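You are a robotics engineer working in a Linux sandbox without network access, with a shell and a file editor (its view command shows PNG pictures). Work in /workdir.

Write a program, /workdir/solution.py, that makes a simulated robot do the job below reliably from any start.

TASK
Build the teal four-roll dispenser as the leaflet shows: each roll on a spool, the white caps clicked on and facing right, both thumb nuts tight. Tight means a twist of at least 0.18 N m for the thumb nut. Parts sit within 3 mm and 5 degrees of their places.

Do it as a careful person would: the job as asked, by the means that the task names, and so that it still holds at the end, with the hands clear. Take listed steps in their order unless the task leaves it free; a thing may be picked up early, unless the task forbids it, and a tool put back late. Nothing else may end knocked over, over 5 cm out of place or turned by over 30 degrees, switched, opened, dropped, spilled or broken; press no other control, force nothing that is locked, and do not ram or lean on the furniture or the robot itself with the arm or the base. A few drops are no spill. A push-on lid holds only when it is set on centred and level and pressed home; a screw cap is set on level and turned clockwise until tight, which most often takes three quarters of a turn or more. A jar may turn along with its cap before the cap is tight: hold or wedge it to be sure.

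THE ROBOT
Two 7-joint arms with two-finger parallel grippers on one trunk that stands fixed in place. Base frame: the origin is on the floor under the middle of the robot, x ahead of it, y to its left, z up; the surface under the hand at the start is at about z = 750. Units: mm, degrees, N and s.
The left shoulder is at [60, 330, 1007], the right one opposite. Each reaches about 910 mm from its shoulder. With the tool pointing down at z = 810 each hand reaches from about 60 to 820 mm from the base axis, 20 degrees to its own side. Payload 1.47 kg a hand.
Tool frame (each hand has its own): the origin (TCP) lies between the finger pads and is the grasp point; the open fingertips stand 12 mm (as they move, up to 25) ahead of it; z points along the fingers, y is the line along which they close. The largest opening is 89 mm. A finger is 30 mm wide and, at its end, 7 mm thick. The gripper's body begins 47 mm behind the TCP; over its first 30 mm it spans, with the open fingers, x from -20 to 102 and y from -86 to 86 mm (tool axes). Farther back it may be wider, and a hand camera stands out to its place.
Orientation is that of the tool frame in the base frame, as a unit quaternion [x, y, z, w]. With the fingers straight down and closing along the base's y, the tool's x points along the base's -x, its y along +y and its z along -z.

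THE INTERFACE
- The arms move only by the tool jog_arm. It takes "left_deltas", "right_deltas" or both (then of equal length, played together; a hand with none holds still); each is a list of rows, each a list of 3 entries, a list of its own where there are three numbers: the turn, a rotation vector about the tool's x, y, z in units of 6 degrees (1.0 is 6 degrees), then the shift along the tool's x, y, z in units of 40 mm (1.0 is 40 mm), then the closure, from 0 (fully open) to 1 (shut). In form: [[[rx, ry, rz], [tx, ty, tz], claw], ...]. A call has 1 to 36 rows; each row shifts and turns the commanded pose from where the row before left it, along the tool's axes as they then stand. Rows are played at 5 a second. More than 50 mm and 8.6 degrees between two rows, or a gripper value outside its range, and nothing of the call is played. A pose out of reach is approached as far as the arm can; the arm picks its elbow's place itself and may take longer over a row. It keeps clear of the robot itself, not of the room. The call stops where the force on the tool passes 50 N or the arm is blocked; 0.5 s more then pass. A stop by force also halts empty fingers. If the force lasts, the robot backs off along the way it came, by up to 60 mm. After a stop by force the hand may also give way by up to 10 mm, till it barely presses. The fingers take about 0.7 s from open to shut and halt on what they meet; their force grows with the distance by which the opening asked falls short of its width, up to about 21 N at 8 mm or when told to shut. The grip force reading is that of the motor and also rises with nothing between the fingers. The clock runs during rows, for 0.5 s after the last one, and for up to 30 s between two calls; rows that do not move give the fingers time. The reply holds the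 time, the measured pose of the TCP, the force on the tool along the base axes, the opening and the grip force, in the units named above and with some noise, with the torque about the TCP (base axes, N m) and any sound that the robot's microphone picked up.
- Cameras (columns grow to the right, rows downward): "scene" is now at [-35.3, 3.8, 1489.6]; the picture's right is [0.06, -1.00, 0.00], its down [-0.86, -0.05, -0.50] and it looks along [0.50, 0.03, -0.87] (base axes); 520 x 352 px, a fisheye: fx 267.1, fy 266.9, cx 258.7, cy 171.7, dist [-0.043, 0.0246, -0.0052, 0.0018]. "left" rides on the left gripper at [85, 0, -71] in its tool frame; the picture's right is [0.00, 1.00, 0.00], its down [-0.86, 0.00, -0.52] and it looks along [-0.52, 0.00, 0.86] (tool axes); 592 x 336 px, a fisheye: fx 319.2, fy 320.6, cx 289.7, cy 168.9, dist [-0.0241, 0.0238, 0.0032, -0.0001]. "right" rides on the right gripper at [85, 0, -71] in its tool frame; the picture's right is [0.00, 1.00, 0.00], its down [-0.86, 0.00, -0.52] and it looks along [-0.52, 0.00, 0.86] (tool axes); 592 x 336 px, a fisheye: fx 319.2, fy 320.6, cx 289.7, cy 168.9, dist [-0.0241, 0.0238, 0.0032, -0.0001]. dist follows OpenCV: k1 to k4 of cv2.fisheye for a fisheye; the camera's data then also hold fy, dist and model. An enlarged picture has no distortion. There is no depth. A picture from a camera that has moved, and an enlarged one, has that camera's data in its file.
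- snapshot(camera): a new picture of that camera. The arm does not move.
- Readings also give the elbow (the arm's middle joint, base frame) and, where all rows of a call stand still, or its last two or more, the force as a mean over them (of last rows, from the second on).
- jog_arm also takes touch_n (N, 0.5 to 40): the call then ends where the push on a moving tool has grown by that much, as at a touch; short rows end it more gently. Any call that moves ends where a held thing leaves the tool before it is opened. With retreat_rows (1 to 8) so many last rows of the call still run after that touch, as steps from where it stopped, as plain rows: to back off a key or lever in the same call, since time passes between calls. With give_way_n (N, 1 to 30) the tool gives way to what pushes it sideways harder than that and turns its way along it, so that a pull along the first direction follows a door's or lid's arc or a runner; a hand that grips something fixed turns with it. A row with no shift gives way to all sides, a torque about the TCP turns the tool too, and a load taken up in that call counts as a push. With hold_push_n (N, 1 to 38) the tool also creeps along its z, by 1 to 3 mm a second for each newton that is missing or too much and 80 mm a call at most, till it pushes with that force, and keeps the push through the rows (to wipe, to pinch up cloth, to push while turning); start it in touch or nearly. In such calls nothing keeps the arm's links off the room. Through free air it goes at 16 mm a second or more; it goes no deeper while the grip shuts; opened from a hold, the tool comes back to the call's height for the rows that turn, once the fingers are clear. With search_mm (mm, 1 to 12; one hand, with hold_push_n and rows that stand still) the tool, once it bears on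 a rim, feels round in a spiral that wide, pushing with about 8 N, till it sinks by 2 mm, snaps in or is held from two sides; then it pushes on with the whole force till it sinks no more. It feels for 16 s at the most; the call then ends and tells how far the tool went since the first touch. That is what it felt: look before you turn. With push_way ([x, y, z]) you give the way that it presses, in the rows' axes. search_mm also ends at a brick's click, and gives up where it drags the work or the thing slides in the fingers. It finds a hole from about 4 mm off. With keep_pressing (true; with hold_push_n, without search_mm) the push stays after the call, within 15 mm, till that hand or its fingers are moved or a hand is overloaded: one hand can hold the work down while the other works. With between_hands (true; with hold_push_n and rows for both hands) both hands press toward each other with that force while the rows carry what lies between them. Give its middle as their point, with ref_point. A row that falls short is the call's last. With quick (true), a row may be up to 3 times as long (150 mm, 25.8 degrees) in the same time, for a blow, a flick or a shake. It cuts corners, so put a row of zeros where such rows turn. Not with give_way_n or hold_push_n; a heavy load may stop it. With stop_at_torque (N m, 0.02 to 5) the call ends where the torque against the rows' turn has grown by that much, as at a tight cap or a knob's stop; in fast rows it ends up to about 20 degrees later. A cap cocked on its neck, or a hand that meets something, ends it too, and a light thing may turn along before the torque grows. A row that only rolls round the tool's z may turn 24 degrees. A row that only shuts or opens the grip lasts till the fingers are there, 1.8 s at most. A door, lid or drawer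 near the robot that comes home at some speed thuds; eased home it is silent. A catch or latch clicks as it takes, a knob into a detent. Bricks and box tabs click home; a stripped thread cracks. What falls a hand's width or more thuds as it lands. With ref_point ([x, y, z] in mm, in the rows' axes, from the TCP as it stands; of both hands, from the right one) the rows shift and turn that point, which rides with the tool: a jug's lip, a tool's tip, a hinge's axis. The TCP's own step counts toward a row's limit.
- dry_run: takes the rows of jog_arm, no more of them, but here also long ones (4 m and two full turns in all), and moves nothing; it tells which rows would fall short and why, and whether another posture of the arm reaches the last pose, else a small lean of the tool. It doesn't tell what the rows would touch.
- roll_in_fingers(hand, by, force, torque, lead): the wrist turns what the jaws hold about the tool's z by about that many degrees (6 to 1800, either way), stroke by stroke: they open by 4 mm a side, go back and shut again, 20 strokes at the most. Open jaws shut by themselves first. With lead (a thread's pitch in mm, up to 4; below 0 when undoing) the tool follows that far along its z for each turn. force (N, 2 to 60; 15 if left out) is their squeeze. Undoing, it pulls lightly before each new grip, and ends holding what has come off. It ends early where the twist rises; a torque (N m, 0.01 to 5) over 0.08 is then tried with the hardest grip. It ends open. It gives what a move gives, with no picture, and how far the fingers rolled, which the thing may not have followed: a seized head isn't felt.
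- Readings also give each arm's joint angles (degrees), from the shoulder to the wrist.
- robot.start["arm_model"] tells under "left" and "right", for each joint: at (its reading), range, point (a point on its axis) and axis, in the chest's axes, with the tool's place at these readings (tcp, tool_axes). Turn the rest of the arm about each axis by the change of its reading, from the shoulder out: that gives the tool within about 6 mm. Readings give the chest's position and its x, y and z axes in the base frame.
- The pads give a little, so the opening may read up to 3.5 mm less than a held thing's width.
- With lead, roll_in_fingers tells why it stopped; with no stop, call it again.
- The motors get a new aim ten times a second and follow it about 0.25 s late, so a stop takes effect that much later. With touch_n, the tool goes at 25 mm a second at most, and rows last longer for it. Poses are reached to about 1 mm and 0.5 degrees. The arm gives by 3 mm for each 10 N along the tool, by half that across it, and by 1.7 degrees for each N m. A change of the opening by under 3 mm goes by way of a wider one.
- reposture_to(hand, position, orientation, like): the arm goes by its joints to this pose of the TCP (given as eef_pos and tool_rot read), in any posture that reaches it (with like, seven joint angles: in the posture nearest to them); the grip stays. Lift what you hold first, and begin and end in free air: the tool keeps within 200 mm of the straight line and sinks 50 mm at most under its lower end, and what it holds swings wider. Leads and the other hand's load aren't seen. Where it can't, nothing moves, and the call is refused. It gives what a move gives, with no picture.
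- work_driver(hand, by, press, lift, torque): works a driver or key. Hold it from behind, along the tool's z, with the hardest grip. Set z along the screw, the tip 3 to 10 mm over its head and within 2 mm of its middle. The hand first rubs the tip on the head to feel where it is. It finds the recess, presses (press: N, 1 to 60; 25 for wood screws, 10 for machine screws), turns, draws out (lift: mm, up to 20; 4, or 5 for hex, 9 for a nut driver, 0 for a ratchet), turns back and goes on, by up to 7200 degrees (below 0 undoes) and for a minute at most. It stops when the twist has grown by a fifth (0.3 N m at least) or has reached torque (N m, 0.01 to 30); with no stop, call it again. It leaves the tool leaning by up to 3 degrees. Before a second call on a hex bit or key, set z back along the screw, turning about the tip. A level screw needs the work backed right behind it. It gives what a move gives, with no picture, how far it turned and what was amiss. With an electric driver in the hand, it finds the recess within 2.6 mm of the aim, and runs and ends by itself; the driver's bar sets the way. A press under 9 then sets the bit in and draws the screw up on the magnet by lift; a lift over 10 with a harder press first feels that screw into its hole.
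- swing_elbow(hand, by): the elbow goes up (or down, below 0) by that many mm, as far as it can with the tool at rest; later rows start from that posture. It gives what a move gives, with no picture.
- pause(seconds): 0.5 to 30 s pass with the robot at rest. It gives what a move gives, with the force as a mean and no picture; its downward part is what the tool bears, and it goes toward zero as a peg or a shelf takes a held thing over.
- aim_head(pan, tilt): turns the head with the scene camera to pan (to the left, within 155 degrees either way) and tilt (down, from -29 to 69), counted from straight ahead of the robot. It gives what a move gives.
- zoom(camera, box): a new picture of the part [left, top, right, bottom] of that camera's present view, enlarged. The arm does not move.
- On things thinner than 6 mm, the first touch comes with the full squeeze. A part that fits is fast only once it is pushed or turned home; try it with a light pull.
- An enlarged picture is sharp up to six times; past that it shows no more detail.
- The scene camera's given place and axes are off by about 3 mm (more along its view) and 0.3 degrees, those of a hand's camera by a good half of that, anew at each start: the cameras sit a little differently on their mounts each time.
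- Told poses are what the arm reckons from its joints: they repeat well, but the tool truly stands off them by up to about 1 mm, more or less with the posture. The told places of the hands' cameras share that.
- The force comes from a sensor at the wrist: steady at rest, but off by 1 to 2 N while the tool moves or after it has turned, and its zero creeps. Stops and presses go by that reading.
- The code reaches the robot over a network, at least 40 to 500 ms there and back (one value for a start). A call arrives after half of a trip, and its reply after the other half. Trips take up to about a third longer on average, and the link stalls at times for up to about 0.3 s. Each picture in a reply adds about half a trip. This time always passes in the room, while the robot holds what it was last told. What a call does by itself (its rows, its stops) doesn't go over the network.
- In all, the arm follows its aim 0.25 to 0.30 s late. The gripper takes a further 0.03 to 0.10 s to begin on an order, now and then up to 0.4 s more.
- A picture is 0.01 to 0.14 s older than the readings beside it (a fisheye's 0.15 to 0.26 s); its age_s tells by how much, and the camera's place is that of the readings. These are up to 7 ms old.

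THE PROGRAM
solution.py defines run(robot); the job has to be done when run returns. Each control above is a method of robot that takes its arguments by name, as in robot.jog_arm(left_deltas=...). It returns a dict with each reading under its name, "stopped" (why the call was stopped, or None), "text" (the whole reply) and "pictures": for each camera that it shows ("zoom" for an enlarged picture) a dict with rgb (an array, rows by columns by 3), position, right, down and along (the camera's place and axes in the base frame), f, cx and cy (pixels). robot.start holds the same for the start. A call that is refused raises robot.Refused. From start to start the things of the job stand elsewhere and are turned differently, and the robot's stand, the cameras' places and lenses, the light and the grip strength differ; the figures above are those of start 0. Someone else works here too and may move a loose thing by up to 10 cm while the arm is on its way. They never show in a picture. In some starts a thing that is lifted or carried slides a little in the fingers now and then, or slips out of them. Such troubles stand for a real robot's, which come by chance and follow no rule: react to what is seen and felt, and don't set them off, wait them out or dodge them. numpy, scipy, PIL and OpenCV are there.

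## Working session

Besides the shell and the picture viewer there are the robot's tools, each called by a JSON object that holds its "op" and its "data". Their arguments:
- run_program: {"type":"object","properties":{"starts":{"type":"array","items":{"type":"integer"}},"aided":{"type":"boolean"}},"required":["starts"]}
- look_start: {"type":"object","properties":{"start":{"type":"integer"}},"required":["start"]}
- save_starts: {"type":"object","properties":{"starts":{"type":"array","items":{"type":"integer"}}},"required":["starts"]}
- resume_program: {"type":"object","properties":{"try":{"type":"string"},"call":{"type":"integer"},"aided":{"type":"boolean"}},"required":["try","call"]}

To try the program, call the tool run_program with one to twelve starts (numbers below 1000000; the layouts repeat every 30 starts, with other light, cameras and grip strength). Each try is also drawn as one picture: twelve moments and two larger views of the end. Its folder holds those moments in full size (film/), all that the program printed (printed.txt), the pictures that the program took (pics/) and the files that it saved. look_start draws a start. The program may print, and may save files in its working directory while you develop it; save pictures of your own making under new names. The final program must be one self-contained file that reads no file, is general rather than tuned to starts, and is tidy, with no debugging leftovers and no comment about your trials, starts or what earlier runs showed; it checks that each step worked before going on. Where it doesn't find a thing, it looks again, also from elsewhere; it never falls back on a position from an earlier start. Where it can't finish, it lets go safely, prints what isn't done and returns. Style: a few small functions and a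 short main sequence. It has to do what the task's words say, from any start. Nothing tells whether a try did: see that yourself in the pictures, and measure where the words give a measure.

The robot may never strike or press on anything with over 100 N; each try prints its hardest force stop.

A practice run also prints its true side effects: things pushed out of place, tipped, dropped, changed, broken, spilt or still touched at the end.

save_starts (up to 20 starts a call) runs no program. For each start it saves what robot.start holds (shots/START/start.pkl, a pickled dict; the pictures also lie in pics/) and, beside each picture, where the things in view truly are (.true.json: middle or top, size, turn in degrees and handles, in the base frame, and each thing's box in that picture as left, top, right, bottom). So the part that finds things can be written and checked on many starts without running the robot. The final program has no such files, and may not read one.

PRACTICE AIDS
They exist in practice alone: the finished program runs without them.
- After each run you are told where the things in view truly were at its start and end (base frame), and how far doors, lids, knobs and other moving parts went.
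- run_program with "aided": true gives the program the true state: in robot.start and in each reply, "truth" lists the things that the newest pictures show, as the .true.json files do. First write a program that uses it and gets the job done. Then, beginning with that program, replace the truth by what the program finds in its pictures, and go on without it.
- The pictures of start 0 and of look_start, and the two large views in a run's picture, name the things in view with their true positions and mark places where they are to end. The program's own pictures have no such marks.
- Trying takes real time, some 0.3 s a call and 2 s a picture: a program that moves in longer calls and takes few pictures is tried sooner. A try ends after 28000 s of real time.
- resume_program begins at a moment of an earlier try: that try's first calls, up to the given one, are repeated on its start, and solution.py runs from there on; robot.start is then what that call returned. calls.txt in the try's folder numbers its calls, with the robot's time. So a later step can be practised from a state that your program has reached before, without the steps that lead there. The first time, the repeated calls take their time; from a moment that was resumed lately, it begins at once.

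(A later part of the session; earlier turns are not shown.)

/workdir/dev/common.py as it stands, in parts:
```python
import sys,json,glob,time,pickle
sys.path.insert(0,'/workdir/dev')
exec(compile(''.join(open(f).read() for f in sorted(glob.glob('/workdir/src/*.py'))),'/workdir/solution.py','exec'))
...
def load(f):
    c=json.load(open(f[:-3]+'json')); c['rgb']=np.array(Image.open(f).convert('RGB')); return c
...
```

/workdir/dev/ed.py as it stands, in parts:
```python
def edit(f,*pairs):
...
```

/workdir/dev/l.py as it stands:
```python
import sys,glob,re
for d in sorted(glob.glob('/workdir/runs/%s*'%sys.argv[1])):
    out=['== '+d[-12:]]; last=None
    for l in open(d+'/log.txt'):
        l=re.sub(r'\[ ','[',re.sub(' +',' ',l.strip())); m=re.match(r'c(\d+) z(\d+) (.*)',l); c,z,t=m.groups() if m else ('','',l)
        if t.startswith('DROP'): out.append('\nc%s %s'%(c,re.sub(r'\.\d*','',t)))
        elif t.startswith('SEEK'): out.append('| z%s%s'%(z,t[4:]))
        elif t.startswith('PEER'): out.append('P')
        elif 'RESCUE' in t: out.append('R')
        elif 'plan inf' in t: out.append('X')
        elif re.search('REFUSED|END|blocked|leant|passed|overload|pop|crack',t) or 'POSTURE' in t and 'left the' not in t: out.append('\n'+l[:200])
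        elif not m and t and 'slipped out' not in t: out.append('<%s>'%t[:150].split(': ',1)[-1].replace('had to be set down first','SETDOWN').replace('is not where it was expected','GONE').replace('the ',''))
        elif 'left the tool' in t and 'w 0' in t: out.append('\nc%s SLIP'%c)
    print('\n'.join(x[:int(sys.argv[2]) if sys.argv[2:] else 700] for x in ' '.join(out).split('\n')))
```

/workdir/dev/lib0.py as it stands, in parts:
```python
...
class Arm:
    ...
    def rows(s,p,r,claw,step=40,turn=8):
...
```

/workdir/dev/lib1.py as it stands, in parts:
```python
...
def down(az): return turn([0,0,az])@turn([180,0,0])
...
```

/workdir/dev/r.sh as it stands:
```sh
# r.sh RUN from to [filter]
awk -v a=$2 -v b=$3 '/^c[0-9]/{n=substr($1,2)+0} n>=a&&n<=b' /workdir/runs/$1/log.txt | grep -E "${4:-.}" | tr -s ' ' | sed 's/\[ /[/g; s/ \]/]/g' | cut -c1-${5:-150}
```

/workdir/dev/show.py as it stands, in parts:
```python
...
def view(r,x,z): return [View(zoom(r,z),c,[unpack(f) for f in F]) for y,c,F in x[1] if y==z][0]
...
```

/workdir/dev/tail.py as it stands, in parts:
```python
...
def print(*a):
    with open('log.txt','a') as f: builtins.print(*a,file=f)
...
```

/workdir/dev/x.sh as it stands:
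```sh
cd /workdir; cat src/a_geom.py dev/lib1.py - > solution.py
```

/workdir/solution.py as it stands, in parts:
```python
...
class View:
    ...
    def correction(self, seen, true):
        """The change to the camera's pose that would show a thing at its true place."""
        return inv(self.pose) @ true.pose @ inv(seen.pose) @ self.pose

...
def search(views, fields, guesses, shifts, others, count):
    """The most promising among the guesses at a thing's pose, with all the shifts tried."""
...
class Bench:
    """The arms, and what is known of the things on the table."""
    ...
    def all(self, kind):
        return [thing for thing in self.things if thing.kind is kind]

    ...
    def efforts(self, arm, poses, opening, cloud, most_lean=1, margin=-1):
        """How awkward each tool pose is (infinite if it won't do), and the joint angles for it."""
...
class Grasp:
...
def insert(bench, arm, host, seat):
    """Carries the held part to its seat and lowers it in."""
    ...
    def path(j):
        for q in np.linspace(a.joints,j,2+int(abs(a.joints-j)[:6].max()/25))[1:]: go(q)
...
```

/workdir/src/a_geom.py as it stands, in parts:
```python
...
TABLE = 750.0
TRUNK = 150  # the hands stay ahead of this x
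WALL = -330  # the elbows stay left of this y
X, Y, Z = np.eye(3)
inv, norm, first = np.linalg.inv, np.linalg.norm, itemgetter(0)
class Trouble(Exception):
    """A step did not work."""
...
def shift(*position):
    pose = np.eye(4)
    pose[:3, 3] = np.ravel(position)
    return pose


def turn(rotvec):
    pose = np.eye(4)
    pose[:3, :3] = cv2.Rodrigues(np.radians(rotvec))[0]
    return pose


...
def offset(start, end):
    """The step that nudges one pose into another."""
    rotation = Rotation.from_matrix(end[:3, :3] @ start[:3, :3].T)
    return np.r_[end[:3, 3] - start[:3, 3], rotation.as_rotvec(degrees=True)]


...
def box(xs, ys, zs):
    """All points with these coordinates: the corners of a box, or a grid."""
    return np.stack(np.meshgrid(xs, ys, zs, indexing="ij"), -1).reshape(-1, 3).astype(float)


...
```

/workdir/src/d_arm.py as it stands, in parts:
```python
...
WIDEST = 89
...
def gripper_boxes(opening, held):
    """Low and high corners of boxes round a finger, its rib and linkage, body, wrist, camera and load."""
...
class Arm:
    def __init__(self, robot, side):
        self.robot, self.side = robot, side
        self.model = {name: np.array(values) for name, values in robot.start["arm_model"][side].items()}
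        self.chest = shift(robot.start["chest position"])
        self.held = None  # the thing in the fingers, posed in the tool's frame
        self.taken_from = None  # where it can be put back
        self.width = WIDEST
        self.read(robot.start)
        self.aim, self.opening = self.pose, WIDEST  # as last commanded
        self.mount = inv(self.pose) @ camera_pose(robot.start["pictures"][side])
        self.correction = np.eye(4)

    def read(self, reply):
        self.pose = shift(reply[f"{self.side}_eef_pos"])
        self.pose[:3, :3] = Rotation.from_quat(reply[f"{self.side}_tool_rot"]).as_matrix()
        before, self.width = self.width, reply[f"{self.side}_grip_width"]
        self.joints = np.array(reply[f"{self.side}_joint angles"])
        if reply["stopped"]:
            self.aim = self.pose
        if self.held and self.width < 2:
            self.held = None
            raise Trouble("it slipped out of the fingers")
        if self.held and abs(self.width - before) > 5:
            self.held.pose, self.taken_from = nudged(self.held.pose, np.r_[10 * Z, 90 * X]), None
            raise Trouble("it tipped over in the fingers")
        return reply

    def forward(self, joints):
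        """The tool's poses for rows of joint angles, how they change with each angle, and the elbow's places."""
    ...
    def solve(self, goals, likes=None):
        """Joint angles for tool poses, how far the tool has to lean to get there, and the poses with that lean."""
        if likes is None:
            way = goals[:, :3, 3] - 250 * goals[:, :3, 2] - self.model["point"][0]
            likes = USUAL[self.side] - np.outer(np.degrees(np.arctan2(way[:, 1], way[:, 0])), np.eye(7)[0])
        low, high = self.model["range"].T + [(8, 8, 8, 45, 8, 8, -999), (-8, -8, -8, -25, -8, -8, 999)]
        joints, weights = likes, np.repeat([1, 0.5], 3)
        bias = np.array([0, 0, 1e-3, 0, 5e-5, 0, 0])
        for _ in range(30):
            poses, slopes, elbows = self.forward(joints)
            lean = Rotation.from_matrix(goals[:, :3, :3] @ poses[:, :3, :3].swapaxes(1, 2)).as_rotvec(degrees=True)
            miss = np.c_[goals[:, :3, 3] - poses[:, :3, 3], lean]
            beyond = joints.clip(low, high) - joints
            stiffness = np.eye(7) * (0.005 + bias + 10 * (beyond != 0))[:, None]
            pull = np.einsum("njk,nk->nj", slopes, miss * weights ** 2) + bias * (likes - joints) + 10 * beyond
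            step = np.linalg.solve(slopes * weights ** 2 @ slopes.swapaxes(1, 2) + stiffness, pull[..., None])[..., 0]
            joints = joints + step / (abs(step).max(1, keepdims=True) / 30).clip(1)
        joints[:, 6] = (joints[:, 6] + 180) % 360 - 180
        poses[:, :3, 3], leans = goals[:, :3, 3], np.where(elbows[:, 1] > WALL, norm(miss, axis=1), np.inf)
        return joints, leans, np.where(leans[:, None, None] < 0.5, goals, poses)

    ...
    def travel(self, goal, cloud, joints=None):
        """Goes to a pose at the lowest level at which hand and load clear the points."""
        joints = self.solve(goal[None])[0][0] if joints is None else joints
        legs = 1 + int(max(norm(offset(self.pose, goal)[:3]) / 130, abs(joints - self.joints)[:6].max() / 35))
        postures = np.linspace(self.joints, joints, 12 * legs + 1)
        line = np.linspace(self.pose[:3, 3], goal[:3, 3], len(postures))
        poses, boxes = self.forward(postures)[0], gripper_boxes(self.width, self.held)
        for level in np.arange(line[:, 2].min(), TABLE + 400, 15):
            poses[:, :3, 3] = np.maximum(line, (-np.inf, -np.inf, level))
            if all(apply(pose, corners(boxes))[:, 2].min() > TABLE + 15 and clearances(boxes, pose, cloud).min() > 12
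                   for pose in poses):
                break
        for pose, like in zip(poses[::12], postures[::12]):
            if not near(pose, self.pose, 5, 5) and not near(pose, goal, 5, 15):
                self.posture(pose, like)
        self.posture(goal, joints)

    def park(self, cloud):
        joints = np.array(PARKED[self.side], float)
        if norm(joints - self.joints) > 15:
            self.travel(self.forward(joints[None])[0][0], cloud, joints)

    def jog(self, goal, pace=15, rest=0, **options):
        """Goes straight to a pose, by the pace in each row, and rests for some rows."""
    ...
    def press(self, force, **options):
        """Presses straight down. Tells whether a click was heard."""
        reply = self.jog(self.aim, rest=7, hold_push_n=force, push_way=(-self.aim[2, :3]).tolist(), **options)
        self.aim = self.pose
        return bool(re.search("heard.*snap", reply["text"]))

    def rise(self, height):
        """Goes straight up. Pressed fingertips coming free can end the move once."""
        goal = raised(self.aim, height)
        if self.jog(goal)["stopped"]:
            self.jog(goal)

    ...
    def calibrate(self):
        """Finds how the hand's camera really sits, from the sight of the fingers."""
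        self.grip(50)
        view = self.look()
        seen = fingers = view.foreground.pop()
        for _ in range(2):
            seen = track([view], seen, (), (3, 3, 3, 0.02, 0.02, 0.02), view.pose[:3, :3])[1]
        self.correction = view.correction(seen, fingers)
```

```bash
cd /workdir && cat runs/036*/log.txt | tr -s ' '
```

```text
3 [ 40. -12. -13. 119. -3. 72. -152.] [ 31. -8. -9. 98. -2. 75. -101.] [ 33. -8. -11. 98. -2. 75. -101.] [74.9, 332.3, 1303.9]
7 [ 33. -8. -11. 98. -2. 75. -101.] [ 21. -4. -4. 76. -1. 77. -51.] [ 28. -4. -11. 76. -1. 78. -50.] [93.0, 323.0, 1303.0]
12 [ 28. -4. -11. 76. -1. 78. -50.] [12. 0. 0. 55. 0. 80. 0.] [ 24. -0. -12. 55. -0. 80. 0.] [110.9, 319.0, 1300.1]
TEST
90 [ 24. -0. -12. 55. -0. 80. 0.] [ 16. -21. 0. 110. -3. 28. 25.] [106. -51. -47. 104. -79. 63. 66.] [153.1, 517.0, 1219.0]
4 [106. -51. -47. 104. -79. 63. 66.] [ 82. -38. -35. 92. -59. 67. 49.] [ 78. -36. -34. 92. -56. 65. 48.] [60.1, 472.1, 1267.9]
4 [ 78. -36. -34. 92. -56. 65. 48.] [ 59. -26. -23. 80. -40. 72. 33.] [ 55. -25. -22. 80. -37. 70. 32.] [30.0, 405.9, 1292.9]
0 [ 55. -25. -22. 80. -37. 70. 32.] [ 35. -13. -12. 67. -20. 76. 16.] [ 36. -13. -12. 67. -20. 76. 16.] [54.9, 347.0, 1304.0]
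6 [ 36. -13. -12. 67. -20. 76. 16.] [12. 0. 0. 55. 0. 80. 0.] [18. -0. -6. 55. 0. 80. -0.] [111.0, 318.8, 1300.0]
TEST
98 [18. -0. -6. 55. 0. 80. -0.] [ 7. -21. 8. 110. 0. 28. 25.] [105. -49. -47. 104. -80. 63. 68.] [149.0, 510.9, 1226.0]
5 [105. -49. -47. 104. -80. 63. 68.] [ 82. -37. -35. 92. -60. 67. 51.] [ 77. -35. -34. 92. -56. 65. 50.] [59.0, 465.8, 1272.1]
4 [ 77. -35. -34. 92. -56. 65. 50.] [ 59. -25. -23. 80. -40. 72. 34.] [ 55. -24. -22. 80. -38. 70. 33.] [31.9, 403.0, 1294.0]
0 [ 55. -24. -22. 80. -38. 70. 33.] [ 35. -12. -12. 67. -20. 76. 17.] [ 35. -12. -12. 67. -19. 76. 17.] [57.1, 345.0, 1303.8]
6 [ 35. -12. -12. 67. -19. 76. 17.] [12. 0. 0. 55. 0. 80. 0.] [18. 0. -6. 54. 0. 80. -0.] [112.8, 319.2, 1300.1]
TEST
3 [18. 0. -6. 54. 0. 80. -0.] [ 16. -21. 0. 110. -3. 50. 25.] [ 13. -21. 2. 110. -2. 50. 24.] [5.1, 340.9, 1299.1]
1 [ 13. -21. 2. 110. -2. 50. 24.] [ 13. -14. 1. 92. -1. 60. 16.] [ 14. -14. 1. 92. -2. 60. 16.] [41.1, 334.0, 1304.0]
2 [ 14. -14. 1. 92. -2. 60. 16.] [12. -7. 1. 73. -1. 70. 8.] [14. -7. -1. 73. -1. 70. 8.] [76.0, 327.1, 1303.9]
2 [14. -7. -1. 73. -1. 70. 8.] [12. 0. 0. 55. 0. 80. 0.] [14. 0. -2. 55. 0. 80. 0.] [111.9, 318.8, 1300.1]
TEST
55 [14. 0. -2. 55. 0. 80. 0.] [ 16. -21. 0. 90. -3. 28. 25.] [-39. -28. 33. 87. 44. 36. -3.] [0.9, 244.9, 1286.0]
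1 [-39. -28. 33. 87. 44. 36. -3.] [-22. -19. 22. 77. 30. 51. -2.] [-23. -19. 23. 77. 30. 50. -2.] [22.2, 291.9, 1300.2]
1 [-23. -19. 23. 77. 30. 50. -2.] [-5. -9. 11. 66. 15. 65. -1.] [ -6. -10. 12. 66. 16. 65. -1.] [63.0, 319.0, 1304.0]
17 [ -6. -10. 12. 66. 16. 65. -1.] [12. 0. 0. 55. 0. 80. 0.] [-5. -0. 17. 56. 0. 80. 0.] [110.1, 318.8, 1299.9]
TEST
1 [-5. -0. 17. 56. 0. 80. 0.] [ 16. -10. 0. 82. -2. 54. 12.] [ 15. -10. 1. 82. -2. 54. 12.] [59.9, 329.0, 1304.9]
1 [ 15. -10. 1. 82. -2. 54. 12.] [13. -5. 0. 69. -1. 67. 6.] [14. -5. -0. 69. -1. 67. 6.] [86.0, 324.1, 1303.1]
2 [14. -5. -0. 69. -1. 67. 6.] [12. 0. 0. 55. 0. 80. 0.] [14. 0. -2. 55. -0. 80. 0.] [111.9, 319.1, 1300.0]
TEST
1 [14. 0. -2. 55. -0. 80. 0.] [ 16. 10. 0. 110. -3. 28. 25.] [ 16. 10. 0. 110. -4. 28. 25.] [157.8, 301.8, 1286.9]
0 [ 16. 10. 0. 110. -4. 28. 25.] [15. 7. 0. 92. -2. 45. 17.] [14. 6. 0. 92. -2. 45. 17.] [143.0, 308.9, 1292.0]
0 [14. 6. 0. 92. -2. 45. 17.] [13. 3. 0. 73. -1. 63. 8.] [13. 3. 0. 73. -1. 63. 8.] [127.0, 314.1, 1297.2]
0 [13. 3. 0. 73. -1. 63. 8.] [12. 0. 0. 55. 0. 80. 0.] [12. 0. 0. 55. -0. 80. -0.] [111.9, 319.0, 1300.0]
TEST
2 [12. 0. 0. 55. -0. 80. -0.] [ 16. 10. 0. 110. -3. 28. 100.] [ 18. 10. -2. 110. -2. 28. 100.] [158.9, 299.7, 1286.0]
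```

```bash
cd /workdir && python dev/l.py 035_start25 1500
```

```text
== /035_start25 
c192 DROP orange roll [665 53 789 ] | z30 orange roll 0.93 [665 54 759] t0 
c246 DROP cap [392 -163 846] | z37 cap 0.82 [388 -90 762] t18 
c316 DROP orange reel [610 -51 880] | z46 orange reel 0.84 [536 -55 788] t167 R R <orange reel SETDOWN> | z50 orange reel 0.86 [682 19 769] t168 R R <orange reel SETDOWN> | z54 orange reel 0.82 [693 -1 768] t166 R R R <orange reel SETDOWN> | z59 orange reel 0.77 [681 14 769] t13 ERR [-1. 0.1 0.1] t164 
c508 DROP green roll [322 144 828] | z67 green roll 0.87 [331 150 759] t0 
c576 DROP cap [348 -25 803] | z75 cap 0.80 [356 -21 770] t7 thumb nut 0.66 [378 -18 761] t4 
c666 DROP green reel [497 -0 880] | z86 green reel 0.71 [536 -70 799] t117 
c738 DROP cream roll [602 121 830] | z94 cream roll 0.91 [681 89 759] t1 
c799 DROP cap [458 60 835] | z101 cap 0.85 [486 68 769] t177 R R <cap SETDOWN> | z105 cap 0.88 [708 63 759] t5 
c914 DROP cream reel [570 133 812] | z115 cream reel 0.87 [569 133 776] t1 
c987 DROP blue roll [621 63 845] | z123 blue roll 0.92 [613 47 760] t0 
c1047 DROP cap [483 124 822] | z130 blue roll 0.54 [498 132 776] t0 cap 0.80 [490 125 797] t2 spool 0.70 [500 141 775] t153 ERR [-0.5 7. 9. ] t0 MISSING blue roll R R R <fingers met something on their way down> | z137 blue roll 0.82 [498 132 775] t0 <it does not sit right> | z145 blue roll 0.79 [500 135 773] t3 <blue roll GONE> | z151 blue roll 0.54 [660 67 758] t1 cap 0.87 [655 57 770] t5 MISSING blue roll P | z154 blue roll 0.80 [661 69 760] t0 <it does not sit right> | z164 blue roll 0.52 [501 134 776] t1 spool 0.34 [501 130 781] t23 ERR [3. -5.1 5.1] t0 cap 0.84 [510 139 797] t1 MISSING blue roll MISSING spool | z166 blue roll 0.86 [500 133 774] t0 <it does not sit right> | z175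 blue roll 0.50 [500 132 776] t0 cap 0.82 [491 127 797] t2 spool 0.65 [501 134 767] t6 ERR [0.6 1.1 -9. ] t0 MISSING blue roll R R R R R R R <cap SETDOWN> | z183 blue roll 0.95 [500 132 775] t0 cap 0.22 [467 99 836] t148 ERR [56.9 33.5 76.8] t0 MISSING cap | z185 cap 0.85 [409 65 760] t3 <it does not go in> | z201 blue roll 0.92 [659 64 761] t0 <it does not go in> | z210 blue roll 0.92 [661 67 758] t0 <it does not go in> | z222 blue roll 0.87 [656 63 760] t0 spool 0.79 [607 71 770] t16 
c1769 DROP blue reel [640 134 837] | z238 blue reel 0.82 [659 92 769] t166 ERR [-0.9 0.6 -0.3] t16 R R <blue reel SETDOWN> | z242 blue reel 0.70 [405 65 778] t90 
c1864 z245 END t=3176 cpu=699
```

```bash
cd /workdir && cat dev/show.py dev/replay.py; cat dev/crop.py
```

```text
from common import *
import os
KINDS={k.name:k for k in [v for v in list(globals().values()) if isinstance(v,Kind)]+ROLLS+REELS}
def unpack(p): return Thing(KINDS[p[0]],p[1],[unpack(f) for f in p[2]])
def rundir(r): return sorted(glob.glob(f'/workdir/runs/*{r}'))[-1]
def zoom(r,z): return load(sorted([f for f in glob.glob(rundir(r)+'/pics/*zoom.png') if '/000_' not in f],key=lambda f:int(os.path.basename(f).split('_')[0]))[z])
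def views(r,x): return [View(zoom(r,z),c,[unpack(f) for f in F]) for z,c,F in x[1]]
def view(r,x,z): return [View(zoom(r,z),c,[unpack(f) for f in F]) for y,c,F in x[1] if y==z][0]
def recs(r): return pickle.load(open(rundir(r)+'/recs.pkl','rb'))
if __name__=='__main__':
    ims=[]
    for a in sys.argv[1:]:
        if 'start' in a: r=a; R=recs(r); continue
        z=int(a.strip('r')); p=zoom(r,z); q=[x for x in R if x[0]==z] or [x for x in R if x[1][0][0]==z and len(x[1])==2]
        if not q or 'r' in a: ims.append(p['rgb']); continue
        T=[unpack(x[7]) for x in q]; ims.append(overlay(p['rgb'],view(r,q[0],z),T))
    n=min(len(ims),3) if len(ims)!=4 else 2; sheet(ims,n,min(1500,n*620))
from show import *
r=sys.argv[1]; zs=list(map(int,sys.argv[2:])); V={}
for x in recs(r):
    if x[0] not in zs: continue
    t0=time.time(); sc,t=globals()[x[2]](views(r,x),unpack(x[3]),[unpack(o) for o in x[4]],*x[5]); f=lambda p:'%s t%.1f'%(p[:3,3].round(1),np.degrees(np.arccos(p[2,2])))
    print(x[0],x[2],t.kind.name,'old %.2f'%x[6],f(x[7][1]),'new %.2f'%sc,f(t.pose),'%.1fs'%(time.time()-t0))
from show import *
# crop.py RUN z[:name] ... : raw and overlay crops round a fitted thing
ims=[];raw=[]
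for a in sys.argv[1:]:
    if 'start' in a: r=a; R=recs(r); continue
    z,_,nm=a.partition(':'); z=int(z); p=zoom(r,z); q=[x for x in R if x[0]==z and nm in x[3][0]] or [x for x in R if x[1][0][0]==z and len(x[1])==2 and nm in x[3][0]]; x=max(q,key=lambda x:x[6]); t=unpack(x[7]); v=view(r,x,z)
    u=v.pixels(t.cloud()); c=(u.min(0)+u.max(0))/2; h=(u.max(0)-u.min(0)).max()*.6; s=310/h
    M=np.array([[s,0,310-s*c[0]],[0,s,310-s*c[1]]]); im=cv2.warpAffine(p['rgb'],M,(620,620),flags=cv2.INTER_CUBIC); im=np.uint8(255*(im/255)**.7); raw.append(im.copy())
    for w in v.pixels(t.outline(v.eye,[unpack(o) for o in x[4]]+v.foreground)[0]): cv2.circle(im,tuple(((w@M[:,:2].T+M[:,2])*16).astype(int).tolist()),14,(255,0,0),-1,cv2.LINE_AA,4)
    ims.append(im)
sheet(raw+ims if len(ims)<4 else ims,len(ims) if 1<len(ims)<4 else 2 if len(ims) in(1,4) else 3,1200)
```

```bash
cd /workdir && sh dev/r.sh 035_start25 1047 1400 "." 130 | grep -v "see base" | head -90
```

```text
c1047 z127 DROP cap [483. 124.8 822.9]
blue reel: it slipped out of the fingers
c1056 z128 weak spool 0.19 [498.3 132. 775.7]
c1066 z130 SEEK blue roll 0.54 [498 132 776] t0 cap 0.80 [490 125 797] t2 spool 0.70 [500 141 775] t153 ERR [-0.5 7. 9.] t0 MISSIN
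c1066 z130 plan 49.7 left spool [506.9 150.4 784.7] z [-0.4 -0.6 -0.7] cam [-0.4 -0.5 0.7] w 36.4 RESCUE
c1071 z131 see spool 0.77 [494.6 131.6 777.2] t154.7 moved [-5.4 -9.4 1.9] ERR [-5.9 -2.2 11.] t0
c1071 z131 plan 52.3 left spool [506.7 147.4 788.6] z [-0.3 -0.5 -0.8] cam [0.5 0.6 -0.6] w 36.4 RESCUE
c1077 z132 see spool 0.61 [501.3 133.8 776.9] t2.6 moved [6.7 2.2 -0.3] ERR [2.5 1.8 0.6] t0
c1077 z132 plan 92.3 left spool [507.6 139.3 798.6] z [-0.5 -0.4 -0.7] cam [-0.6 -0.4 0.7] w 36.4 
c1081 z133 see spool 0.62 [501.6 133.1 774.] t6.0 moved [0.3 -0.7 -2.9] ERR [3.1 1.1 -2.3] t0
c1081 z133 plan 16.0 left spool [512.2 146.8 790.1] z [-0.2 -0.4 -0.9] cam [-0.6 -0.6 0.4] w 36.4 RESCUE
c1083 z134 see spool rack 0.82 [534.5 133.6 750.] t0.0 moved [-0.3 1.5 0.] 
c1083 z134 see spool 0.92 [495.5 132. 773.3] t8.8 moved [-6.1 -1.1 -0.7] ERR [-2.7 0.2 -2.9] t0
c1085 z134 jog_ touch_n=8 [512.8 147.7 809.7] F [-0.6 1.3 1.9] w 48.6 row 6: touch
blue reel: the fingers met something on their way down
c1103 z137 SEEK blue roll 0.82 [498 132 775] t0 
c1103 z137 plan 30.6 left blue roll [499.1 133.4 795.2] z [-0.4 -0.3 -0.9] cam [-0.7 -0.5 0.5] w 58 
c1108 z138 see blue roll 0.87 [498. 133. 775.9] t0.1 moved [0.1 0.5 0.6] ERR [-1. 1. 0.9] t0
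c1108 z138 plan 29.0 left blue roll [498. 133. 790.7] z [-0. -0. -1.] cam [-0.8 -0.6 0.] w 58 
c1110 z139 see spool 0.60 [495.5 132. 773.3] t8.8 moved [0. 0. 0.] ERR [-3.7 -0.8 -2.9] t0
c1110 z139 see blue roll 0.93 [498.1 133.1 775.6] t1.5 moved [0.1 0.1 -0.3] ERR [-0.9 1.1 0.6] t0
c1112 z139 jog_ touch_n=8 [498. 133.2 791.4] F [0.5 -0.3 0.2] w 70.1
c1121 z140 see blue roll 0.43 [494.5 130.9 807.8] t14.5 moved [-0.7 -0.8 -0.3] ERR [-1.5 -0.1 -0.2] t10
c1121 z140 see spool 0.60 [498.2 134.2 773.3] t8.8 moved [2.7 2.1 0.] ERR [0. 1.4 -2.9] t0
c1124 z141 see blue roll 0.45 [497.6 134.2 808.5] t8.4 moved [-0.1 -0.1 0.1] ERR [-1.4 0.2 -0.5] t5
c1124 z141 see spool 0.73 [498.3 134.4 773.3] t8.8 moved [0.1 0.2 0.] ERR [0.1 1.7 -2.9] t0
c1124 z141 target [497.6 135.7 788.7]
c1126 z141 jog_ touch_n=4 [497.6 135.5 812.3] F [0.2 -0.2 0.] w 57.6 row 5: touch
c1127 z141 jog_ hold_push_n=5 [498.7 135.4 811.7] F [-0.7 -0.3 4.4] w 57.6
c1128 z141 jog_ hold_push_n=5 search_mm=3 [497.7 134.8 793.1] F [-0.7 -0.3 0.6] w 57.6 the left went: [-0.7, -0.7, -18.5] row 8: s
c1132 z142 see spool 0.60 [498.3 134.4 773.3] t8.8 moved [0. 0. 0.] ERR [-1.9 1.7 -2.9] t0
c1132 z142 see blue roll 0.69 [500.1 135. 774.7] t1.1 moved [1.7 0.5 1.9] ERR [-0.9 1. -0.3] t0
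blue reel: it does not sit right
c1139 z143 weak spool 0.27 [498.3 134.4 773.3]
c1149 z145 SEEK blue roll 0.79 [500 135 773] t3 
c1149 z145 plan 30.5 left blue roll [501.4 134.7 792.7] z [-0.4 -0.2 -0.9] cam [-0.8 -0.5 0.5] w 58 
c1154 z146 see blue roll 0.83 [499.9 134. 776.] t0.6 moved [-0.3 -0.8 3.2] ERR [-1.1 -0. 1.] t0
c1154 z146 plan 26.3 left blue roll [496.9 132.2 794.2] z [-0.2 -0.1 -1.] cam [-0.8 -0.5 0.3] w 58 
c1156 z147 see spool 0.60 [498.3 134.4 773.3] t8.8 moved [0. 0. 0.] ERR [-1.9 1.7 -2.9] t0
c1156 z147 see blue roll 0.89 [500. 134.1 775.7] t2.1 moved [0.1 0.1 -0.3] ERR [-1. 0.1 0.7] t0
c1158 z147 jog_ touch_n=8 [496.9 132.8 794.3] F [-0.2 0. 0.5] w 69.4
c1167 z148 see blue roll 0.37 [497.4 133.7 808.4] t12.2 moved [-0.1 -0.4 0.] ERR [-1.6 -0.3 0.4] t11
blue reel: the blue roll is not where it was expected
c1173 z148 jog_ touch_n=4 [659.5 65.2 779.] F [0.4 0.3 -0.6] w 57.9
c1181 z149 weak cap 0.07 [489.7 125. 797.]
c1193 z151 SEEK blue roll 0.54 [660 67 758] t1 cap 0.87 [655 57 770] t5 MISSING blue roll
c1193 z151 PEER [498.4 134.4 750.] 320
c1213 z154 SEEK blue roll 0.80 [661 69 760] t0 
c1213 z154 plan 25.2 left blue roll [660.6 68.6 774.4] z [-0. -0. -1.] cam [0.5 0.9 -0.] w 58 
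c1219 z155 see blue roll 0.84 [661.8 68.1 759.5] t0.4 moved [1.3 -0.5 -0.2] ERR [0.8 0.1 0.5] t0
c1219 z155 plan 20.8 left blue roll [661.9 68.1 774.2] z [-0. -0. -1.] cam [0.6 0.8 -0.] w 58 
c1221 z155 jog_ touch_n=8 [661.5 68. 775.1] F [0. 0.5 -0.1] w 70.1
c1231 z156 see blue roll 0.50 [497. 134.2 808.1] t8.6 moved [-0.9 0.1 -0.1] ERR [-0. 1.2 0.1] t9
c1231 z156 see spool 0.70 [500. 134. 773.5] t8.8 moved [1.7 -0.4 0.2] ERR [0.8 0.3 -2.8] t0
c1231 z156 target [499. 133.2 788.8]
c1233 z156 jog_ touch_n=4 [498.8 132.6 813.4] F [0.2 0.4 0.7] w 57.0 row 5: touch
c1234 z156 jog_ hold_push_n=5 [499.3 132.6 813.3] F [-1.1 0. 4.3] w 57.0
c1235 z156 jog_ hold_push_n=5 search_mm=3 [498.2 132.9 799.1] F [-0.4 0.3 1.1] w 57.0 the left went: [-1.2, 0.2, -14.0] row 8: san
c1239 z157 see blue roll 0.48 [499. 134.5 808.5] t9.0 moved [0. -0. -0.] ERR [-0. 0.5 -0.5] t9
c1239 z157 see spool 0.55 [500.8 134. 773.6] t8.8 moved [0.8 -0.1 0.2] ERR [0.6 0.3 -2.6] t0
c1239 z157 target [498.8 133. 788.9]
c1241 z157 jog_ touch_n=4 [498.6 133.1 813.3] F [0. 0.1 0.4] w 57.0 row 5: touch
c1242 z157 jog_ hold_push_n=5 [499.1 132.5 813.] F [-1.2 0.7 4.3] w 57.0
c1243 z157 jog_ hold_push_n=5 search_mm=3 [497.9 132.6 798.6] F [-0.4 -0.1 1.5] w 57.0 the left went: [-1.1, 0.1, -14.4] row 8: sa
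c1247 z158 see blue roll 0.49 [501.8 133.7 808.7] t9.2 moved [-0. 0. 0.1] ERR [-0.2 0.7 -0.3] t9
c1247 z158 see spool 0.53 [500.6 133.2 773.7] t8.8 moved [-0.2 -0.7 0.1] ERR [0.3 0.6 -2.5] t0
c1250 z159 see blue roll 0.47 [501.7 133.7 808.6] t9.2 moved [-0. 0. 0.1] ERR [-0.3 0.7 -0.4] t9
c1250 z159 see spool 0.53 [500.6 133.3 773.8] t8.8 moved [0.1 0.1 0.1] ERR [0.3 0.8 -2.4] t0
c1253 z160 see blue roll 0.47 [501.9 133.7 808.4] t8.9 moved [-0. -0. 0.1] ERR [-0.1 0.7 0.4] t9
c1253 z160 see spool 0.49 [500.7 133.4 773.9] t8.8 moved [0. 0.1 0.1] ERR [0.3 1. -2.3] t0
c1253 z160 target [501.2 132.6 789.2]
c1255 z160 jog_ touch_n=4 [501.6 132. 813.5] F [-0.1 -0.3 0.3] w 57.0 row 5: touch
c1256 z160 jog_ hold_push_n=5 [502.1 131.5 813.4] F [-1. -0.2 3.9] w 57.0
c1257 z160 jog_ hold_push_n=5 search_mm=3 [499.1 132.7 795.] F [-0.7 -0.8 1.1] w 57.0 the left went: [-3.1, 1.2, -18.2] row 8: san
c1261 z161 see spool 0.60 [500.7 133.4 773.9] t8.8 moved [0. 0. 0.] ERR [1.3 -0. -2.3] t0
c1261 z161 see blue roll 0.60 [500.4 135. 775.] t0.4 moved [-0.3 1.5 1.6] ERR [-0.6 1. 0.] t0
blue reel: it does not sit right
c1268 z162 weak spool 0.21 [500.7 133.4 773.9]
c1268 z162 weak cap 0.00 [654.8 56.7 769.5]
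c1279 z164 SEEK blue roll 0.52 [501 134 776] t1 spool 0.34 [501 130 781] t23 ERR [3. -5.1 5.1] t0 cap 0.84 [510 139 797] t1 MISSIN
c1298 z166 SEEK blue roll 0.86 [500 133 774] t0 
c1298 z166 plan 30.3 left blue roll [503. 135.5 792.4] z [0.2 0.2 -1.] cam [0.8 0.6 0.3] w 58 
c1304 z167 see blue roll 0.92 [500.6 133.3 775.] t0.7 moved [0.4 -0. 0.7] ERR [-0.4 -0.7 -0.] t0
c1304 z167 plan 27.6 left blue roll [500.4 133.3 789.7] z [0. 0. -1.] cam [0.8 0.6 0.] w 58 
c1306 z168 see spool 0.77 [489.3 135. 773.9] t8.8 moved [-11.4 1.6 -0.] ERR [-10.1 1.6 -2.3] t0
c1306 z168 see blue roll 0.96 [500.9 133.5 775.5] t0.4 moved [0.3 0.2 0.6] ERR [-0.1 -0.5 0.5] t0
c1308 z168 jog_ touch_n=8 [501. 133.3 790.4] F [0.4 -0.2 0.2] w 70.1
c1316 z169 see blue roll 0.44 [488.7 134.7 807.2] t11.5 moved [-0.3 -0. -1.2] ERR [-0.3 1.7 -0.8] t9
c1316 z169 see spool 0.57 [499.5 133.6 773.9] t8.8 moved [10.2 -1.4 0.] ERR [-0.9 1.1 -2.3] t0
c1319 z170 see blue roll 0.45 [499.5 133.3 808.8] t9.4 moved [0. 0. -0.2] ERR [-0.5 1.3 -1.2] t7
```

```bash
cd /workdir && cp -r src src_036 && cat > /tmp/e1.py <<'E'
import sys; sys.path.insert(0,'/workdir/dev')
from ed import edit
edit('src/a_geom.py','WALL = -330  # the elbows stay left of this y','ELBOW_ROOM = -330  # the elbows stay left of this y, away from the wall')
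edit('src/d_arm.py',
'elbows[:, 1] > WALL','elbows[:, 1] > ELBOW_ROOM',
'''        self.width = WIDEST
        self.read''','''        self.handicap = 3 * (side == "right")  # added to the cost of its moves
        self.width, self.clicks = WIDEST, 0
        self.read''',
'''        if reply["stopped"]:
            self.aim = self.pose
''','''        self.clicks += bool(re.search("heard.*snap", reply["text"]))
        if reply["stopped"]:
            self.aim = self.pose
''',
'''        if reply["stopped"]:
            raise Trouble(reply["stopped"])
''','''        if reply["stopped"]:
            self.handicap += 20
            raise Trouble(reply["stopped"])
''',
('        legs = 1 + int(max(norm(offset(self.pose','            if all(apply'),
'''        legs = 1 + int(max(norm(offset(self.pose, goal)[:3]) / 130, abs(joints - self.joints)[:6].max() / 22))
        postures = np.linspace(self.joints, joints, 12 * legs + 1)
        poses, boxes = self.forward(postures)[0], gripper_boxes(self.width, self.held)
        poses[[0, -1]] = self.pose, goal
        for level in np.arange(poses[[0, -1], 2, 3].min(), TABLE + 400, 15):
            poses[:, 2, 3] = poses[:, 2, 3].clip(level)
''',
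'''        """Presses straight down. Tells whether a click was heard."""
        reply = self.jog(''','''        """Presses straight down."""
        self.jog(''',
'''        return bool(re.search("heard.*snap", reply["text"]))

    def rise''','''
    def rise''',
'self.correction = view.correction(seen, fingers)','self.correction = self.correction @ view.correction(seen, fingers)')
E
python /tmp/e1.py; cat src/*.py > solution.py; cat >> solution.py <<'E'

class Mirror:
    def __init__(s,r): s.r=r; s.start=s.m(r.start); s.Refused=r.Refused; s.rows=[]
    def m(s,r):
        r=dict(r); r['right_eef_pos']=np.multiply(r['left_eef_pos'],(1,-1,1)); r['right_tool_rot']=np.multiply(r['left_tool_rot'],(-1,1,-1,1)); r['right_joint angles']=r['left_joint angles']; s.j=r['left_joint angles']; return r
    def reposture_to(s,hand,position,like,orientation):
        j=s.j; r=s.m(s.r.reposture_to(hand='left',position=np.multiply(position,(1,-1,1)).tolist(),like=like,orientation=np.multiply(orientation,(-1,1,-1,1)).tolist()))
        s.rows.append([*j,*like,*s.j,*r['left_elbow'],*r['left_eef_pos']]); return r
def run(robot):
    Arm(robot,'right').park(np.zeros((1,3)))
    M=Mirror(robot); b=Bench(M); a=b.arms[1]; rng=np.random.default_rng(); f=open('log.txt','w')
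    cloud=box(np.arange(250,950,15),np.arange(-300,400,15),840)
    for n in range(90):
        while 1:
            g=shift(rng.uniform((280,-330,870),(820,150,930)))@turn(rng.uniform(0,360)*Z)@turn(rng.choice([0,15,30,45,60,70])*X)@turn(rng.uniform(0,360)*Z)@turn(180*X)
            if b.efforts(a,g[None],89,cloud,6,5)[0][0]<60: break
        try:
            if n%2==0: a.park(cloud)
            a.travel(g,cloud)
        except (Trouble,robot.Refused) as e: print(len(M.rows),e,file=f)
    np.save('rows.npy',M.rows); f.close()
E
```

```text
(no output)
```

{"op": "run_program", "data": {"starts": [11,0], "aided": true}}

```text
start 11: the program ran to its end; ended at 929 s after 655 calls; force stops 0; side effects: none; picture: runs/037_start11/film.png
truly, at the start (base frame, mm): reel support middle [762.0, -172.0, 785.0], turned 180.0 degrees; reel support middle [720.0, -172.0, 785.0], turned 180.0 degrees; reel support middle [678.0, -172.0, 785.0], turned 180.0 degrees; tape spool middle [641.0, 126.0, 765.0], turned 158.0 degrees; orange tape roll middle [699.0, -84.0, 759.0], turned 91.0 degrees; tape spool middle [570.0, 83.0, 771.0], turned 180.0 degrees; green tape roll middle [338.0, 83.0, 759.0], turned -177.0 degrees; tape spool middle [500.0, 83.0, 771.0], turned 180.0 degrees; cream tape roll middle [813.0, 73.0, 759.0], turned -96.0 degrees; tape spool middle [430.0, 83.0, 771.0], turned 180.0 degrees; blue tape roll middle [796.0, -27.0, 759.0], turned -6.0 degrees; tear plate middle [501.0, 21.0, 764.0], turned -177.0 degrees; spool cap middle [323.0, -7.0, 765.0], turned 180.0 degrees; spool cap middle [323.0, -77.0, 765.0], turned 180.0 degrees; spool cap middle [323.0, -147.0, 765.0], turned 180.0 degrees; spool cap middle [312.0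, -246.0, 761.0], turned -32.0 degrees
truly, at the end (base frame, mm): reel support middle [762.0, -172.0, 785.0], turned 180.0 degrees; reel support middle [720.0, -172.0, 785.0], turned 180.0 degrees; reel support middle [678.0, -172.0, 785.0], turned 180.0 degrees; tape spool middle [641.0, 126.0, 765.0], turned 158.0 degrees; orange tape roll middle [699.0, -84.0, 759.0], turned 91.0 degrees; tape spool middle [570.0, 83.0, 771.0], turned 180.0 degrees; green tape roll middle [338.0, 83.0, 759.0], turned -177.0 degrees; tape spool middle [500.0, 83.0, 771.0], turned 180.0 degrees; cream tape roll middle [813.0, 73.0, 759.0], turned -96.0 degrees; tape spool middle [430.0, 83.0, 771.0], turned 180.0 degrees; blue tape roll middle [796.0, -27.0, 759.0], turned -6.0 degrees; tear plate middle [501.0, 21.0, 764.0], turned -177.0 degrees; spool cap middle [323.0, -7.0, 765.0], turned 180.0 degrees; spool cap middle [323.0, -77.0, 765.0], turned 180.0 degrees; spool cap middle [323.0, -147.0, 765.0], turned 180.0 degrees; spool cap middle [312.0, -246.0, 761.0], turned -32.0 degrees

start 0: the program ran to its end; ended at 947 s after 634 calls; force stops 0; side effects: none; picture: runs/037_start0/film.png
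truly, at the start (base frame, mm): reel support middle [762.0, -122.0, 785.0], turned 180.0 degrees; reel support middle [720.0, -122.0, 785.0], turned 180.0 degrees; reel support middle [678.0, -122.0, 785.0], turned 180.0 degrees; tape spool middle [640.0, 133.0, 771.0], turned 180.0 degrees; orange tape roll middle [708.0, -33.0, 759.0], turned 180.0 degrees; tape spool middle [570.0, 133.0, 771.0], turned -180.0 degrees; green tape roll middle [298.0, 154.0, 759.0], turned -84.0 degrees; tape spool middle [497.0, 165.0, 765.0], turned 69.0 degrees; cream tape roll middle [817.0, 111.0, 759.0], turned -124.0 degrees; tape spool middle [430.0, 133.0, 771.0], turned -180.0 degrees; blue tape roll middle [794.0, -39.0, 759.0], turned -103.0 degrees; tear plate middle [533.0, 59.0, 764.0], turned 172.0 degrees; spool cap middle [323.0, 43.0, 765.0], turned -180.0 degrees; spool cap middle [323.0, -27.0, 765.0], turned 180.0 degrees; spool cap middle [323.0, -97.0, 765.0], turned 180.0 degrees; spool cap middle [299.0, -162.0, 761.0], turned -174.0 degrees
truly, at the end (base frame, mm): reel support middle [762.0, -122.0, 785.0], turned 180.0 degrees; reel support middle [720.0, -122.0, 785.0], turned 180.0 degrees; reel support middle [678.0, -122.0, 785.0], turned 180.0 degrees; tape spool middle [640.0, 133.0, 771.0], turned 180.0 degrees; orange tape roll middle [708.0, -33.0, 759.0], turned 180.0 degrees; tape spool middle [570.0, 133.0, 771.0], turned -180.0 degrees; green tape roll middle [298.0, 154.0, 759.0], turned -84.0 degrees; tape spool middle [497.0, 165.0, 765.0], turned 69.0 degrees; cream tape roll middle [817.0, 111.0, 759.0], turned -124.0 degrees; tape spool middle [430.0, 133.0, 771.0], turned -180.0 degrees; blue tape roll middle [794.0, -39.0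, 759.0], turned -103.0 degrees; tear plate middle [533.0, 59.0, 764.0], turned 172.0 degrees; spool cap middle [323.0, 43.0, 765.0], turned -180.0 degrees; spool cap middle [323.0, -27.0, 765.0], turned 180.0 degrees; spool cap middle [323.0, -97.0, 765.0], turned 180.0 degrees; spool cap middle [299.0, -162.0, 761.0], turned -174.0 degrees
```

```bash
cd /workdir && cat runs/037*/log.txt | cut -c1-250 | head -20; cat > dev/legs.py <<'E'
import numpy as np,glob,sys
np.set_printoptions(precision=0,suppress=True,linewidth=200)
R=np.vstack([np.load(f) for f in glob.glob('/workdir/runs/%s*/rows.npy'%sys.argv[1])]); d=abs(R[:,7:14]-R[:,14:21]).max(1); s=abs(R[:,7:13]-R[:,:6]).max(1)
print(len(R),'dev pct',np.percentile(d,[50,90,99,100]),'step',np.percentile(s,[50,90,99,100]),'elbow',np.percentile(R[:,22],[50,90,99,100]),'tcp',R[:,24:].min(0),R[:,24:].max(0))
for k in np.flatnonzero((d>25)|(R[:,22]>350))[:25]: print(k,*[R[k,a:b].astype(int).tolist() for a,b in ((0,7),(7,14),(14,21),(21,24))])
E
python dev/legs.py 037
```

```text
25 it found no way there; nothing moved
131 it found no way there; nothing moved
175 it found no way there; nothing moved
180 it found no way there; nothing moved
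181 it found no way there; nothing moved
206 it found no way there; nothing moved
279 it found no way there; nothing moved
307 it found no way there; nothing moved
422 it found no way there; nothing moved
441 it found no way there; nothing moved
476 it found no way there; nothing moved
30 it found no way there; nothing moved
242 it found no way there; nothing moved
243 it found no way there; nothing moved
331 it found no way there; nothing moved
480 it found no way there; nothing moved
492 it found no way there; nothing moved
532 it found no way there; nothing moved
564 it found no way there; nothing moved
1262 dev pct [ 2.  9. 22. 39.] step [13. 21. 28. 49.] elbow [285. 319. 333. 342.] tcp [ 140. -202.  871.] [ 800.  326. 1652.]
174 [-13, -44, 29, 106, 35, 76, -1] [-36, -66, 46, 105, 42, 76, 24] [-15, -46, 49, 107, 14, 64, 43] [-112, 241, 1231]
736 [48, -1, 0, 111, 0, 60, 54] [79, -1, -20, 125, 0, 55, 69] [52, -1, 6, 125, 0, 55, 68] [84, 290, 1300]
861 [-11, -50, 44, 93, 13, 80, 55] [-28, -64, 52, 92, 18, 90, 74] [0, -30, 62, 92, -20, 91, 105] [-67, 282, 1271]
967 [44, 1, -27, 67, 12, 73, -10] [11, 0, 0, 54, 0, 80, 0] [40, 0, -28, 55, 0, 79, 0] [109, 320, 1300]
980 [41, 0, -24, 69, 2, 80, -5] [11, 0, 0, 54, 0, 80, 0] [37, 0, -25, 55, 0, 79, 0] [109, 319, 1299]
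1098 [-21, -42, 42, 85, 41, 74, 63] [-30, -64, 54, 101, 64, 72, 93] [-13, -44, 60, 103, 38, 54, 106] [-108, 241, 1235]
```

```bash
cd /workdir && python - <<'E'
import numpy as np,glob
for d in glob.glob('/workdir/runs/037*'):
    R=np.load(d+'/rows.npy')
    for l in open(d+'/log.txt'):
        k=int(l.split()[0])-1
        print(k,R[k-1,7:14].astype(int).tolist(),*[R[k,a:b].astype(int).tolist() for a,b in ((7,14),(21,24),(24,27))])
k=R[:,26].argmax(); print(R[k-1:k+2].astype(int))
E
grep -c REFUSED runs/0[23]*/log.txt | grep -v ":0"
```

```text
24 [-15, -37, 27, 79, 21, 76, -39] [-33, -56, 44, 91, 32, 74, -58] [-107, 185, 1206] [326, -43, 1348]
130 [-25, -37, 38, 80, 25, 81, 8] [-38, -56, 52, 92, 38, 81, 12] [-84, 207, 1237] [335, -68, 1261]
174 [-15, -45, 30, 106, 37, 77, -3] [-36, -66, 46, 105, 42, 76, 24] [-112, 241, 1231] [344, -27, 1248]
179 [-20, -17, 11, 53, 21, 86, 0] [-41, -34, 11, 52, 43, 93, 0] [-25, 238, 1277] [280, 181, 1603]
180 [-41, -34, 11, 52, 43, 93, 0] [-46, -46, 22, 61, 46, 89, -25] [-51, 191, 1245] [276, 59, 1555]
205 [3, -6, 26, 75, 44, 60, 47] [-5, -26, 39, 85, 55, 54, 52] [-31, 291, 1287] [295, -130, 1470]
278 [-22, -37, -2, 81, 50, 69, 95] [-43, -51, 0, 73, 64, 78, 84] [-87, 199, 1230] [206, 179, 1652]
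306 [-18, -3, 6, 47, 28, 111, -65] [-35, -24, 13, 49, 41, 108, -35] [6, 275, 1294] [311, 193, 1527]
421 [-12, -27, 30, 79, 41, 129, 15] [-26, -47, 41, 84, 41, 129, 27] [-92, 223, 1239] [139, 11, 1246]
440 [-14, -31, -3, 56, 27, 99, -28] [-34, -46, 1, 56, 41, 110, -42] [-89, 234, 1246] [154, 178, 1548]
475 [-19, -24, 42, 70, 30, 61, 33] [-31, -45, 52, 78, 35, 60, 27] [-76, 201, 1238] [299, -139, 1439]
29 [3, -21, 7, 63, 6, 87, 11] [-14, -43, 24, 71, 12, 95, 23] [-94, 267, 1252] [246, 123, 1481]
241 [-11, -41, 23, 79, 21, 84, 28] [-27, -62, 39, 91, 32, 87, 42] [-129, 254, 1223] [245, -31, 1331]
242 [-27, -62, 39, 91, 32, 87, 42] [-28, -64, 52, 92, 18, 90, 74] [-67, 282, 1271] [248, -35, 1257]
330 [-5, -21, 13, 77, 32, 80, -117] [-26, -38, 21, 75, 41, 85, -121] [-63, 258, 1268] [327, 93, 1495]
479 [-22, -43, 42, 85, 43, 75, 62] [-30, -64, 54, 101, 64, 72, 93] [-108, 241, 1235] [246, -188, 1226]
491 [1, -18, 2, 62, 13, 83, 2] [-16, -36, 13, 69, 27, 87, 5] [-62, 284, 1273] [306, 164, 1534]
531 [3, -18, -2, 55, 11, 81, 25] [-17, -36, 8, 56, 23, 82, 51] [-62, 285, 1275] [243, 212, 1638]
563 [-30, -48, 65, 143, 54, 34, 85] [-42, -68, 64, 130, 65, 53, 25] [-102, 112, 1128] [450, 21, 1057]
[[  24    0  -12   55    0   79    0    3  -18   -2   55   11   81   25
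     3  -18   -1   55   11   81   25   19  334 1302  415  279 1571]
 [   3  -18   -1   55   11   81   25  -17  -36    8   56   23   82   51
   -16  -36    8   56   23   82   51  -62  285 1275  243  212 1638]
 [ -16  -36    8   56   23   82   51  -11  -27    4   61   22   80   40
   -12  -27    4   61   22   81   40  -23  306 1292  358  260 1585]]
```

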